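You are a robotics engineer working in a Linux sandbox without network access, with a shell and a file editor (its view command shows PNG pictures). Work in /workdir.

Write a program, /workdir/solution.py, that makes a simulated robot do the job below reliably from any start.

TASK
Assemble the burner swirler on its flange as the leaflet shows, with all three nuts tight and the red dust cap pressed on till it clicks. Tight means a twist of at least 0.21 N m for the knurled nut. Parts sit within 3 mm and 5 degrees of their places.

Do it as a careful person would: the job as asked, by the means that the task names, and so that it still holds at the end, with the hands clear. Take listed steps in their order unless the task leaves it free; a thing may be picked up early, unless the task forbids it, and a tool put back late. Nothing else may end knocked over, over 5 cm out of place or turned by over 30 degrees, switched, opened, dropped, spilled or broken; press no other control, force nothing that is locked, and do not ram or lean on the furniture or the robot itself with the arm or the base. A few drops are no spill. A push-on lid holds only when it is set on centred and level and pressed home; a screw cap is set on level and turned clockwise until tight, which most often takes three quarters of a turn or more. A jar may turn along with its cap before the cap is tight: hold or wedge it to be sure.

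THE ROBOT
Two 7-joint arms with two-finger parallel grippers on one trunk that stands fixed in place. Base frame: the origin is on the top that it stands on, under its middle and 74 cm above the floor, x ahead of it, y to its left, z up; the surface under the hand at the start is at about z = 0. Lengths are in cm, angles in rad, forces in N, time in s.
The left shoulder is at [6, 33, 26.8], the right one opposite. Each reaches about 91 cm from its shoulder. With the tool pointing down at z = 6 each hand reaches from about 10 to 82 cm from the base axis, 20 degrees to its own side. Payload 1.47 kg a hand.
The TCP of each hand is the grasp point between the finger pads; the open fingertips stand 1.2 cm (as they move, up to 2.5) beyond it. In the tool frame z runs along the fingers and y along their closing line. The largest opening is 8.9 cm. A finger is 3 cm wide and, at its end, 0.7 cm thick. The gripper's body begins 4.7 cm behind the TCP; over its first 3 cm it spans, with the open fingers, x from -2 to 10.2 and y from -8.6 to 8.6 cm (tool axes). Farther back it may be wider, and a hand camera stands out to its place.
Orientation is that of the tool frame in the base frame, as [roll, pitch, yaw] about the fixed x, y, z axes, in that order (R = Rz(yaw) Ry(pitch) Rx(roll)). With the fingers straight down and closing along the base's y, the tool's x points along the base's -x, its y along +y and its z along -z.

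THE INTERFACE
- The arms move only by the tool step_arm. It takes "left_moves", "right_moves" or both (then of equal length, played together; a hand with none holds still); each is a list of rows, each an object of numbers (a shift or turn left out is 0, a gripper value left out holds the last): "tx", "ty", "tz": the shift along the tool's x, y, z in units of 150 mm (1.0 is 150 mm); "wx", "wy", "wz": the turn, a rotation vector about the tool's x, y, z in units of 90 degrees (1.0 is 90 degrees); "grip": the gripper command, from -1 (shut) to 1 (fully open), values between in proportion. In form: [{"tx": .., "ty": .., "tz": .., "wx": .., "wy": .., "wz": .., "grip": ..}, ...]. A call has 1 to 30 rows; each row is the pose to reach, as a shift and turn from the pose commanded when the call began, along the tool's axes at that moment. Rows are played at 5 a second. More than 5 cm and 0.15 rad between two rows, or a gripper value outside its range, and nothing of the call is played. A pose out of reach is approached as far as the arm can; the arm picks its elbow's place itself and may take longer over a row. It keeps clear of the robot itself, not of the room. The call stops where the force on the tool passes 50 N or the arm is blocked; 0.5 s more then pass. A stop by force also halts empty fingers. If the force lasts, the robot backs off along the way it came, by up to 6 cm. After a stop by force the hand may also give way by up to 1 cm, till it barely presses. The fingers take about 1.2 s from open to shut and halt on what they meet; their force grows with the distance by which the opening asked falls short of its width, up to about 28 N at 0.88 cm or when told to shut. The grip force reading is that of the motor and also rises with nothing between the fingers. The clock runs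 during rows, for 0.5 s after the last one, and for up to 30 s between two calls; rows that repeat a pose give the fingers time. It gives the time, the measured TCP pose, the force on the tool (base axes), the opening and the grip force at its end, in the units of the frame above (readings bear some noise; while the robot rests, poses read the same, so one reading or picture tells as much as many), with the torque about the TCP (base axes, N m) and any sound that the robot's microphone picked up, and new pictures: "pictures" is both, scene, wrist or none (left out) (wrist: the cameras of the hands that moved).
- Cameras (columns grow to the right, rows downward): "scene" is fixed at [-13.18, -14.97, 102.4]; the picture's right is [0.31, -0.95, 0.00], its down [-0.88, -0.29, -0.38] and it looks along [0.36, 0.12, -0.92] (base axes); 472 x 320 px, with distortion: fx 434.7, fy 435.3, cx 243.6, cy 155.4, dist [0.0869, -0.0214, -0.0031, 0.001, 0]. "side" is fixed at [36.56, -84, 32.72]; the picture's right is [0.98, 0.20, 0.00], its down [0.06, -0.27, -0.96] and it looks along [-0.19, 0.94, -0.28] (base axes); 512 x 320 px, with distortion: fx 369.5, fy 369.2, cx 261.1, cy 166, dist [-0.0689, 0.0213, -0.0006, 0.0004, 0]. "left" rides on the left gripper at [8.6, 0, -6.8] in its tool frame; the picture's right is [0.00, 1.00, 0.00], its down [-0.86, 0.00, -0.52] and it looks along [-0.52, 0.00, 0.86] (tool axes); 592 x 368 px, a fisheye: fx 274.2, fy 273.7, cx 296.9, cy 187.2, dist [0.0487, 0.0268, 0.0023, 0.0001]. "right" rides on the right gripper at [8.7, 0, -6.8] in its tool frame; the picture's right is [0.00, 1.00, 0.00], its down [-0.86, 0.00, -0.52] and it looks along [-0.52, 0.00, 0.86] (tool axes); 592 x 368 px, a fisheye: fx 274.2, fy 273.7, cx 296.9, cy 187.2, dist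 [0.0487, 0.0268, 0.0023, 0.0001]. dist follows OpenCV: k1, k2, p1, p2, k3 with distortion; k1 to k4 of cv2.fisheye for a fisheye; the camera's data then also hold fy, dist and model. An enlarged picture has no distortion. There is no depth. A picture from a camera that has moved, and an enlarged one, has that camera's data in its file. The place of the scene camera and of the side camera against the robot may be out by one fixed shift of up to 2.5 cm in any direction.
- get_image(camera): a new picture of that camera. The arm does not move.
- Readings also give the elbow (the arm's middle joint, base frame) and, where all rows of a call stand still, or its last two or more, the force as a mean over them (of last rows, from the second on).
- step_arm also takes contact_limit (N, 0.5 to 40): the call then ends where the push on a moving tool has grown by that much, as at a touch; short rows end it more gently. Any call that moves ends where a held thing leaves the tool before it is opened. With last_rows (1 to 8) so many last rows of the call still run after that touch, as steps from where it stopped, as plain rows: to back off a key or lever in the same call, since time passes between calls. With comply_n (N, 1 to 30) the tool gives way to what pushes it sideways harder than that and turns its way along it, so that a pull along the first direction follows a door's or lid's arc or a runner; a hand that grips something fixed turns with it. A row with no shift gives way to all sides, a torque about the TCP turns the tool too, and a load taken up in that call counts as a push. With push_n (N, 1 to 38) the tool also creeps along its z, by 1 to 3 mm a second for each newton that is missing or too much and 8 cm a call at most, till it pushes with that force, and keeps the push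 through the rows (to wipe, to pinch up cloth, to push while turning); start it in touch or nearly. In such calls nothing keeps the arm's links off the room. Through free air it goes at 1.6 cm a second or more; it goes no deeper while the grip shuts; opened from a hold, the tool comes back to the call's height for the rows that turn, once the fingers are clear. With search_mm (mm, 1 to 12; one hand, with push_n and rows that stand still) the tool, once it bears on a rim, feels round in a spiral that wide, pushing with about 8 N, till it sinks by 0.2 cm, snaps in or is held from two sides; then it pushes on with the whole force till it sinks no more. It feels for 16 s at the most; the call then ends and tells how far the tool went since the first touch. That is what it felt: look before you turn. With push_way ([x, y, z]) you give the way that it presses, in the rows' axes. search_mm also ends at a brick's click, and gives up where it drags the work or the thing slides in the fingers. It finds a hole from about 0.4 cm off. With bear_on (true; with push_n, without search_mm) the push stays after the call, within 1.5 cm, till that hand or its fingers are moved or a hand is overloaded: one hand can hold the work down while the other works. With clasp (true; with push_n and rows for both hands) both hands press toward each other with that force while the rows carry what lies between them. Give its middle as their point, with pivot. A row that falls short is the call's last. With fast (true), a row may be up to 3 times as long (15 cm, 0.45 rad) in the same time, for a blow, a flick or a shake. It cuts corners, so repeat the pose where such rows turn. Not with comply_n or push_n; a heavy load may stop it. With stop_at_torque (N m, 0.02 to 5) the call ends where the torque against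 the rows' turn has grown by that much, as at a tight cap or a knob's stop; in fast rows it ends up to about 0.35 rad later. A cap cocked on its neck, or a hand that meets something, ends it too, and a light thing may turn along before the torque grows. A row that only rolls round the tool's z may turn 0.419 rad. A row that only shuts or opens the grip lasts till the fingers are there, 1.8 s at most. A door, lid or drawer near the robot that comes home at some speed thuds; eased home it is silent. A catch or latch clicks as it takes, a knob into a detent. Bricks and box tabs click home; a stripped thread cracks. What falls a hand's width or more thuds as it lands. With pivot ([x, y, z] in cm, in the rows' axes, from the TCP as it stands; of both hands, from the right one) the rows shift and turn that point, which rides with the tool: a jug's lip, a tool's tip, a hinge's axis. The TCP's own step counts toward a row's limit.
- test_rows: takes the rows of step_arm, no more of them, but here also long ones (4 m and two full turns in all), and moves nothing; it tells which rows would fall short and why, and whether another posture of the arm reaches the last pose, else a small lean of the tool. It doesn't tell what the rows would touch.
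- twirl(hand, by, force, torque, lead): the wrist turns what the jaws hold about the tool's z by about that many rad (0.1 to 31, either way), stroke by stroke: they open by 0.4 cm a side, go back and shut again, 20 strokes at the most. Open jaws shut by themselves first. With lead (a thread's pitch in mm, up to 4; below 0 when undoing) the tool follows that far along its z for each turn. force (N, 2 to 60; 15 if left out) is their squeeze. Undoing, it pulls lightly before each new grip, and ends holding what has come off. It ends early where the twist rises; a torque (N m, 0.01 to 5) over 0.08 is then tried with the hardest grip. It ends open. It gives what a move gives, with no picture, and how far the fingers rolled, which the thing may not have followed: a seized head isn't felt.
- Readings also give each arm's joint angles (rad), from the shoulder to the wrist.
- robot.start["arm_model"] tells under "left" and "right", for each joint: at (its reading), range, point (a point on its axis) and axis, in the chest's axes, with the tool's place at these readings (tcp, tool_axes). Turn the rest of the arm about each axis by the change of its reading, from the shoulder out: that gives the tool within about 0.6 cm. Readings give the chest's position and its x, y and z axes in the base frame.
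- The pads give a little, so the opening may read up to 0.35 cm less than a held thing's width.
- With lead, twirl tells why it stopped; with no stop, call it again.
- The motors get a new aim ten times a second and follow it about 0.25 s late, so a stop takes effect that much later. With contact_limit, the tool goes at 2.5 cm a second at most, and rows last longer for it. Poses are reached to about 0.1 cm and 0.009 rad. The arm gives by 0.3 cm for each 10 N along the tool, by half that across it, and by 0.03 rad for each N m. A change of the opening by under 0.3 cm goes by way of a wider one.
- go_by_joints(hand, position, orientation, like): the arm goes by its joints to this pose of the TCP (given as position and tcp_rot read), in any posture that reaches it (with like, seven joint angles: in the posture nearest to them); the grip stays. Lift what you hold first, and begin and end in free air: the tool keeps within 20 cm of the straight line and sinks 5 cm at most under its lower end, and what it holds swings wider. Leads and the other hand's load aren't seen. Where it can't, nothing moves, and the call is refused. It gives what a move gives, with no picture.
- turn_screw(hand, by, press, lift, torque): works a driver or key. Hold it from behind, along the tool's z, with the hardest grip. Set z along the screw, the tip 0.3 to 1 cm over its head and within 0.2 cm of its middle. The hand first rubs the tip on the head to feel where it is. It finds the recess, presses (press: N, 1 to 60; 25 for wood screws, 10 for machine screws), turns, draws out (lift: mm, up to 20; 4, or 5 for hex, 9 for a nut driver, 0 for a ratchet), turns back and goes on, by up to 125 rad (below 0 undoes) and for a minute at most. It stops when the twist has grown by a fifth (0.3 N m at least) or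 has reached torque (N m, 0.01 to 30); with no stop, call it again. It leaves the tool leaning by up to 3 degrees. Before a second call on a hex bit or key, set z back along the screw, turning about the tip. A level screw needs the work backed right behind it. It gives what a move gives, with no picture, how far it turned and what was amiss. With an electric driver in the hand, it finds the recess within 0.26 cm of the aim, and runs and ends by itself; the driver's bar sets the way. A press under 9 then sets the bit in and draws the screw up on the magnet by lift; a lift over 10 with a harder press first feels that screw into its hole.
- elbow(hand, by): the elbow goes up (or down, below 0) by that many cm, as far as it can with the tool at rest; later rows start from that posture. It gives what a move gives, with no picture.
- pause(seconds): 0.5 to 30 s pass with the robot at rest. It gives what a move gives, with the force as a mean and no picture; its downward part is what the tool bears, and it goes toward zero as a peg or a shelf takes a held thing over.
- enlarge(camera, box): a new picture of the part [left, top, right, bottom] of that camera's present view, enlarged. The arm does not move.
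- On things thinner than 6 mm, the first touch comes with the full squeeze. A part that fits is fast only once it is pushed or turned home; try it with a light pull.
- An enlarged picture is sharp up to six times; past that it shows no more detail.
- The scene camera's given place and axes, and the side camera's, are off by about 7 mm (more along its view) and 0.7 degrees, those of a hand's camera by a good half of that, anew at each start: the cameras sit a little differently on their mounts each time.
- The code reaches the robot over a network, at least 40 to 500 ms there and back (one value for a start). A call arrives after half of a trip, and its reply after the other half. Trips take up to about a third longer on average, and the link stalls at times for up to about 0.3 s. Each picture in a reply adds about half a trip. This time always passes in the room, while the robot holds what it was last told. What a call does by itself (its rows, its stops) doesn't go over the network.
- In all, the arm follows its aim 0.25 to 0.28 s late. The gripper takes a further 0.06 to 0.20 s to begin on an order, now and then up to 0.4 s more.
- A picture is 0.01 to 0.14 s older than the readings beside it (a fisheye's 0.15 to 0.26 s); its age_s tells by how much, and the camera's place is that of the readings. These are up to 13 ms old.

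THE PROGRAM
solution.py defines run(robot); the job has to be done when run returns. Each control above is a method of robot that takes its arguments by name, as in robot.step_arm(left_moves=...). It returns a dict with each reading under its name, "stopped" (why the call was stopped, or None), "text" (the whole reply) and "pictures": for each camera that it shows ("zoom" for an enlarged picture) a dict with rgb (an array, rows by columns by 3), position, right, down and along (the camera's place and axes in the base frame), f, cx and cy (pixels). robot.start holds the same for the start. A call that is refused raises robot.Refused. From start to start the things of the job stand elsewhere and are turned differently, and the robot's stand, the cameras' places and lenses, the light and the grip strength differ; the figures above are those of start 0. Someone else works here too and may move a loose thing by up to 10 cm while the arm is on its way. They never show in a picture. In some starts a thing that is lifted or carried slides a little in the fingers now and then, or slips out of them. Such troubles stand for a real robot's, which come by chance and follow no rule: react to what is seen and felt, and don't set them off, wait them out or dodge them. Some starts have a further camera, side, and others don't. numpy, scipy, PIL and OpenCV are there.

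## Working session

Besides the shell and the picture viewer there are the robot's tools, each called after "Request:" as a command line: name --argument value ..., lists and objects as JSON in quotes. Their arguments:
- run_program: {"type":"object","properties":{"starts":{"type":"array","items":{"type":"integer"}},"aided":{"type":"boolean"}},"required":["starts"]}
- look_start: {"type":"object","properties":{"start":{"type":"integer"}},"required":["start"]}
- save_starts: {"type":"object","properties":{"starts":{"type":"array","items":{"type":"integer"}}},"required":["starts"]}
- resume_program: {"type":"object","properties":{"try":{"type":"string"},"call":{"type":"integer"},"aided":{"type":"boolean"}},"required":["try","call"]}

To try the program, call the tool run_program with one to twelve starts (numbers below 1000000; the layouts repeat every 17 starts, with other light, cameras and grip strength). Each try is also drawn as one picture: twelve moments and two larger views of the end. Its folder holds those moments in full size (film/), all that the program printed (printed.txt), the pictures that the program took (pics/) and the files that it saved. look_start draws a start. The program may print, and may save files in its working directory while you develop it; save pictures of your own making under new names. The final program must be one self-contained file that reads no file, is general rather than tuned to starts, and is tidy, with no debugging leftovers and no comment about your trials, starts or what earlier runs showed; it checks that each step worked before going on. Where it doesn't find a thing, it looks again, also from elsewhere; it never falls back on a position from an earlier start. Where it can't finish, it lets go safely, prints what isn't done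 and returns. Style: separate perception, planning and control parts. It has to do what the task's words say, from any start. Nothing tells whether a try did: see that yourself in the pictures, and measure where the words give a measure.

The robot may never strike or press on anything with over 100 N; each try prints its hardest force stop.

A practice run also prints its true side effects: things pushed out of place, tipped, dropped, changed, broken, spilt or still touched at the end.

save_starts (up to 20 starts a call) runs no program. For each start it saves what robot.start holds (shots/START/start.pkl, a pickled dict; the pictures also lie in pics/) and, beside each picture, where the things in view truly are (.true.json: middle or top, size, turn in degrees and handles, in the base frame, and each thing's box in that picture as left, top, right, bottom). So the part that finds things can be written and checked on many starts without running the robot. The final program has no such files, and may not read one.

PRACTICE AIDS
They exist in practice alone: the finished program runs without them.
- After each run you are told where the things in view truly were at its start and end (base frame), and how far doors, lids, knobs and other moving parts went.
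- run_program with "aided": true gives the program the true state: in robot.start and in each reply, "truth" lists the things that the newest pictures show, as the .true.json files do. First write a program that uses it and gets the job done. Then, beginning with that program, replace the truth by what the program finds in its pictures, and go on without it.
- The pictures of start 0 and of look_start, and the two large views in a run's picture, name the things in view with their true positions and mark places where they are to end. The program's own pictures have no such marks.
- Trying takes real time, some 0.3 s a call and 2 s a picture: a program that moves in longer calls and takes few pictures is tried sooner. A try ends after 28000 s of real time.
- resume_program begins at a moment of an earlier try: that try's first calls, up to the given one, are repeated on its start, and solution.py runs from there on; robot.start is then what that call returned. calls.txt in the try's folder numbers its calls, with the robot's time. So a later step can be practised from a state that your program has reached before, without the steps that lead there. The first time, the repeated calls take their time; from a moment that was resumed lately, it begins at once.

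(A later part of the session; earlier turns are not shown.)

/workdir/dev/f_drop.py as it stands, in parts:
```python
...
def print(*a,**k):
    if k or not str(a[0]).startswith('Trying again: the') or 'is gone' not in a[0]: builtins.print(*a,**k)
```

View /workdir/tmp/ends5.png

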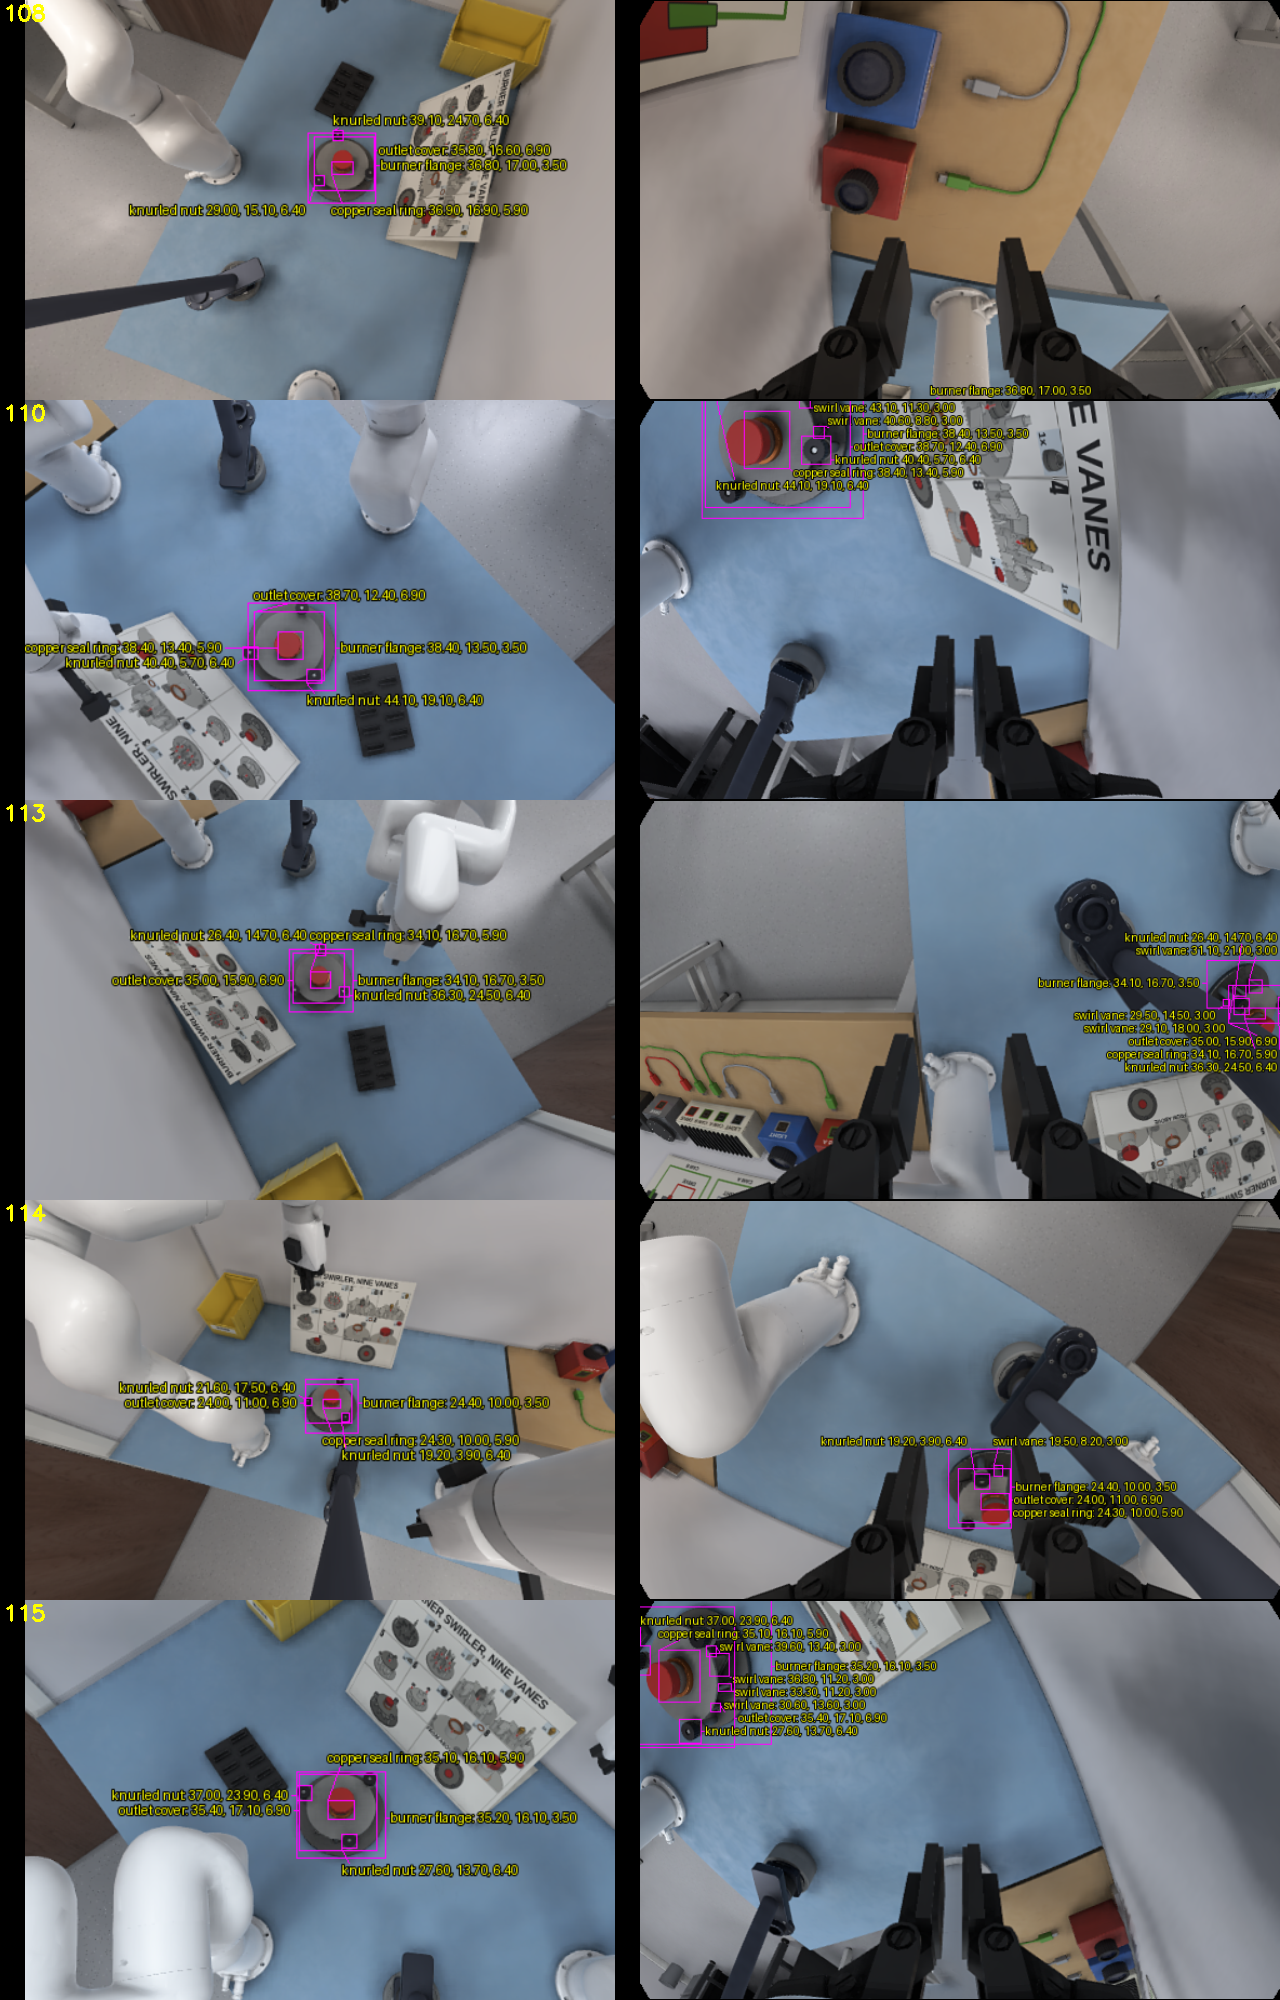

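```bash
cd /workdir && python3 - <<'E'
import cv2,numpy as np
T=[]
for n in (358,385,397,400,427,439,442,469):
    im=cv2.imread('runs/037_start111/pics/%03d_zoom.png'%n); im=cv2.resize(im,(400,400),interpolation=cv2.INTER_AREA)
    im=np.clip(im*1.4,0,255).astype(np.uint8); cv2.putText(im,str(n),(3,20),0,.7,(0,255,255),2); T.append(im)
cv2.imwrite('tmp/v111.png',np.vstack([np.hstack(T[:4]),np.hstack(T[4:])]))
# end places of the vanes as printed after the run: (flange x, y), vanes
D={108:((36.8,17.0),[(31.8,18.4,-155),(37.3,22.2,-55),(32.1,14.9,-116),(42.0,17.4,-135),(41.1,14.0,-175),(33.8,21.3,-15),(38.1,12.0,145),(34.6,12.3,-76),(40.5,20.7,-95)],-136),
109:((24.8,17.1),[(20.1,14.8,-114),(22.7,12.4,-74),(26.2,12.1,-33),(29.9,17.7,47),(29.2,14.2,7),(28.4,20.8,-94),(25.1,22.3,-54),(19.7,18.3,27),(21.7,21.3,-14)],-95),
110:((38.4,13.5),[(34.7,17.1,-5),(37.1,8.5,-63),(33.2,13.9,-144),(41.4,17.7,-84),(43.1,11.3,-163),(34.2,10.5,75),(40.6,8.8,-25),(37.9,18.7,-43),(43.4,14.9,-124)],-46),
111:((30.3,20.7),[(35.0,18.4,13),(30.1,25.9,133),(26.8,24.5,172),(25.9,17.9,-107),(25.2,21.3,-148),(32.4,15.9,152),(35.4,21.9,-127),(33.4,24.9,-87)],-88),
112:((37.1,15.7),[(42.2,14.8,28),(40.4,11.7,-12),(37.1,10.5,-50),(32.6,18.4,-171),(41.6,18.3,-112),(31.9,14.9,-131),(35.3,20.7,-29),(33.7,11.8,-91),(38.9,20.6,108)],48),
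113:((34.1,16.7),[(29.5,14.5,-115),(29.1,18.0,-155),(34.5,21.9,-55),(32.0,12.0,-76),(38.4,13.8,5),(31.1,21.0,-13),(37.8,20.4,-95),(35.6,11.7,-35),(39.3,17.2,-134)],-135),
114:((24.4,10.0),[(25.4,5.0,-39),(28.4,6.8,1),(29.6,10.1,41),(21.9,5.5,-77),(19.5,8.2,61),(28.3,13.5,-98),(21.6,14.5,-19),(19.4,11.7,20),(25.2,15.2,-59)],20),
115:((35.2,16.1),[(30.1,17.1,-152),(39.6,13.4,-171),(36.8,11.2,-32),(30.6,13.6,-113),(35.3,21.3,-52),(40.3,16.8,-132),(33.3,11.2,-71),(38.7,20.0,88),(32.0,20.2,169)],-133),
116:((26.0,21.5),[(25.5,26.7,-45),(22.3,25.1,-5),(20.8,21.9,36),(21.8,18.5,-106),(24.7,16.4,-64),(28.3,16.8,-25),(30.7,19.3,15),(31.0,22.9,55),(28.9,25.8,-85)],-85),
117:((35.2,16.3),[(40.3,15.1,27),(30.9,19.2,6),(31.6,12.5,-94),(30.0,15.7,-134),(34.9,11.1,-54),(33.8,21.3,-34),(38.3,12.1,-13),(39.9,18.6,-113),(37.3,21.1,-74)],-75),
118:((25.3,10.5),[(30.4,11.6,-128),(30.0,8.1,12),(27.3,5.7,-28),(20.9,7.8,-107),(25.1,15.7,133),(23.7,5.6,-68),(28.5,14.6,-88),(21.9,14.4,-8),(20.2,11.2,-147)],-129),
119:((18.9,6.2),[(21.8,1.9,-17),(18.3,1.1,-58),(15.2,2.7,82),(13.8,6.0,43),(14.8,9.3,3),(17.8,11.3,-37),(21.3,10.9,103),(23.7,8.3,62),(23.9,4.7,23)],82)}
for s,(c,V,a) in D.items():
    V=np.array(V); d=V[:,:2]-c; th=np.degrees(np.arctan2(d[:,1],d[:,0])); k=np.round((th-a-20)/40); ideal=a+20+40*k
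    err=np.linalg.norm(d-5.2*np.c_[np.cos(np.radians(ideal)),np.sin(np.radians(ideal))],axis=1)
    turn=(V[:,2]-ideal-40+90)%180-90
    print(s,len(set((k%9).astype(int))),'slots; worst %.1f mm, %.0f deg'%(err.max()*10,abs(turn).max()))
E
cmp solution.py runs/037_start111/solution.py && echo same; grep -n "open(\|truth\|np.load\|pickle\|imwrite\|imread\|^import\|^from" solution.py
```

```text
108 9 slots; worst 1.1 mm, 1 deg
109 9 slots; worst 1.7 mm, 2 deg
110 9 slots; worst 1.7 mm, 3 deg
111 8 slots; worst 1.8 mm, 1 deg
112 9 slots; worst 2.0 mm, 3 deg
113 9 slots; worst 1.6 mm, 2 deg
114 9 slots; worst 2.0 mm, 3 deg
115 9 slots; worst 1.7 mm, 2 deg
116 9 slots; worst 1.0 mm, 1 deg
117 9 slots; worst 1.7 mm, 2 deg
118 9 slots; worst 1.9 mm, 2 deg
119 9 slots; worst 1.8 mm, 1 deg
same
6:from contextlib import suppress
7:from dataclasses import dataclass, field
8:from itertools import chain, islice, product
10:import cv2
11:import numpy as np
12:from scipy import ndimage
13:from scipy.optimize import least_squares
14:from scipy.sparse.csgraph import dijkstra
15:from scipy.spatial.transform import Rotation
```

View /workdir/tmp/v111.png

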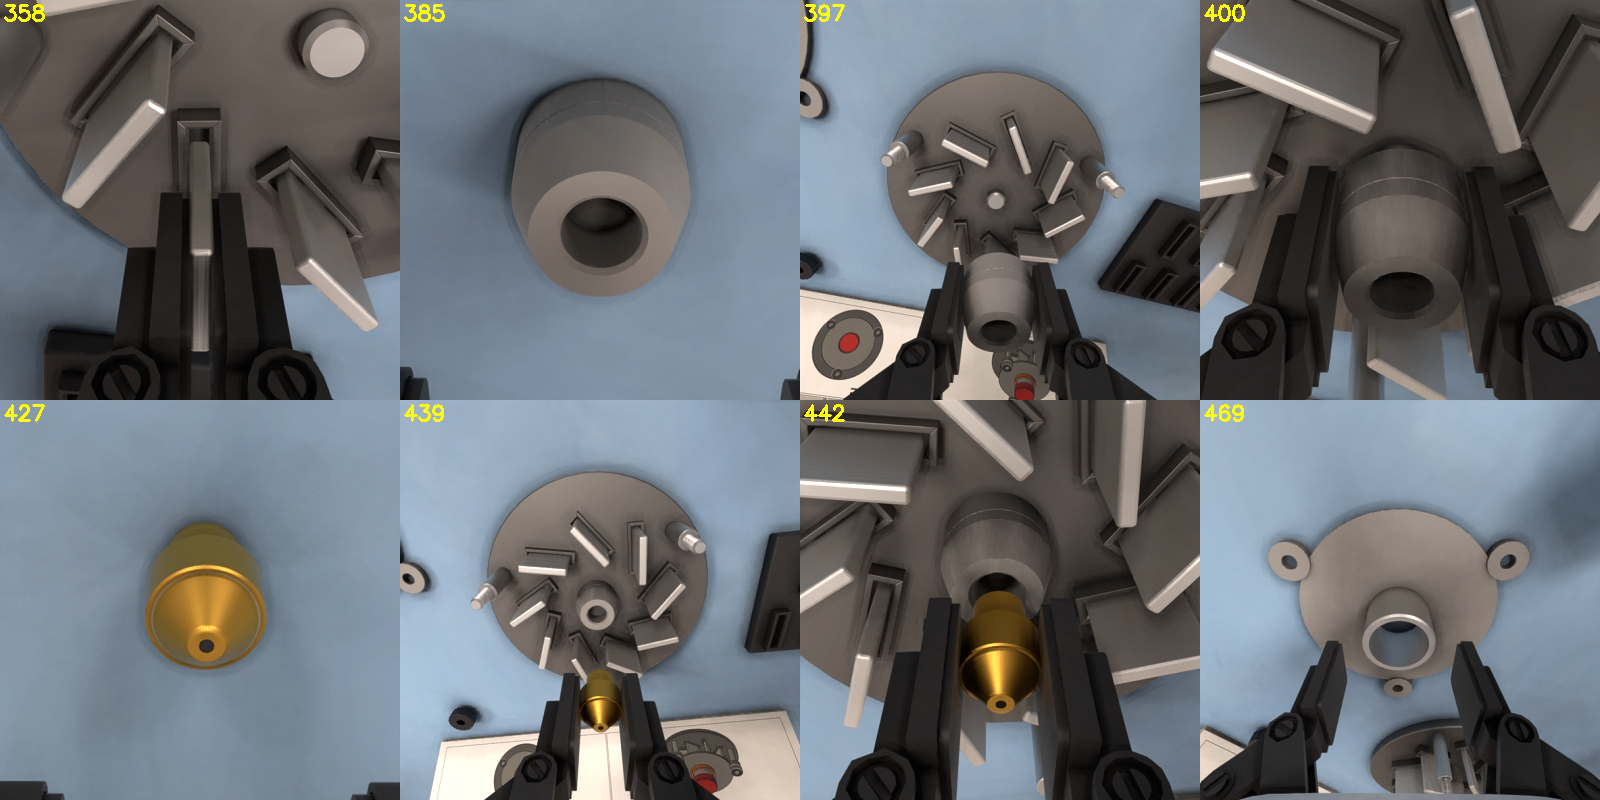

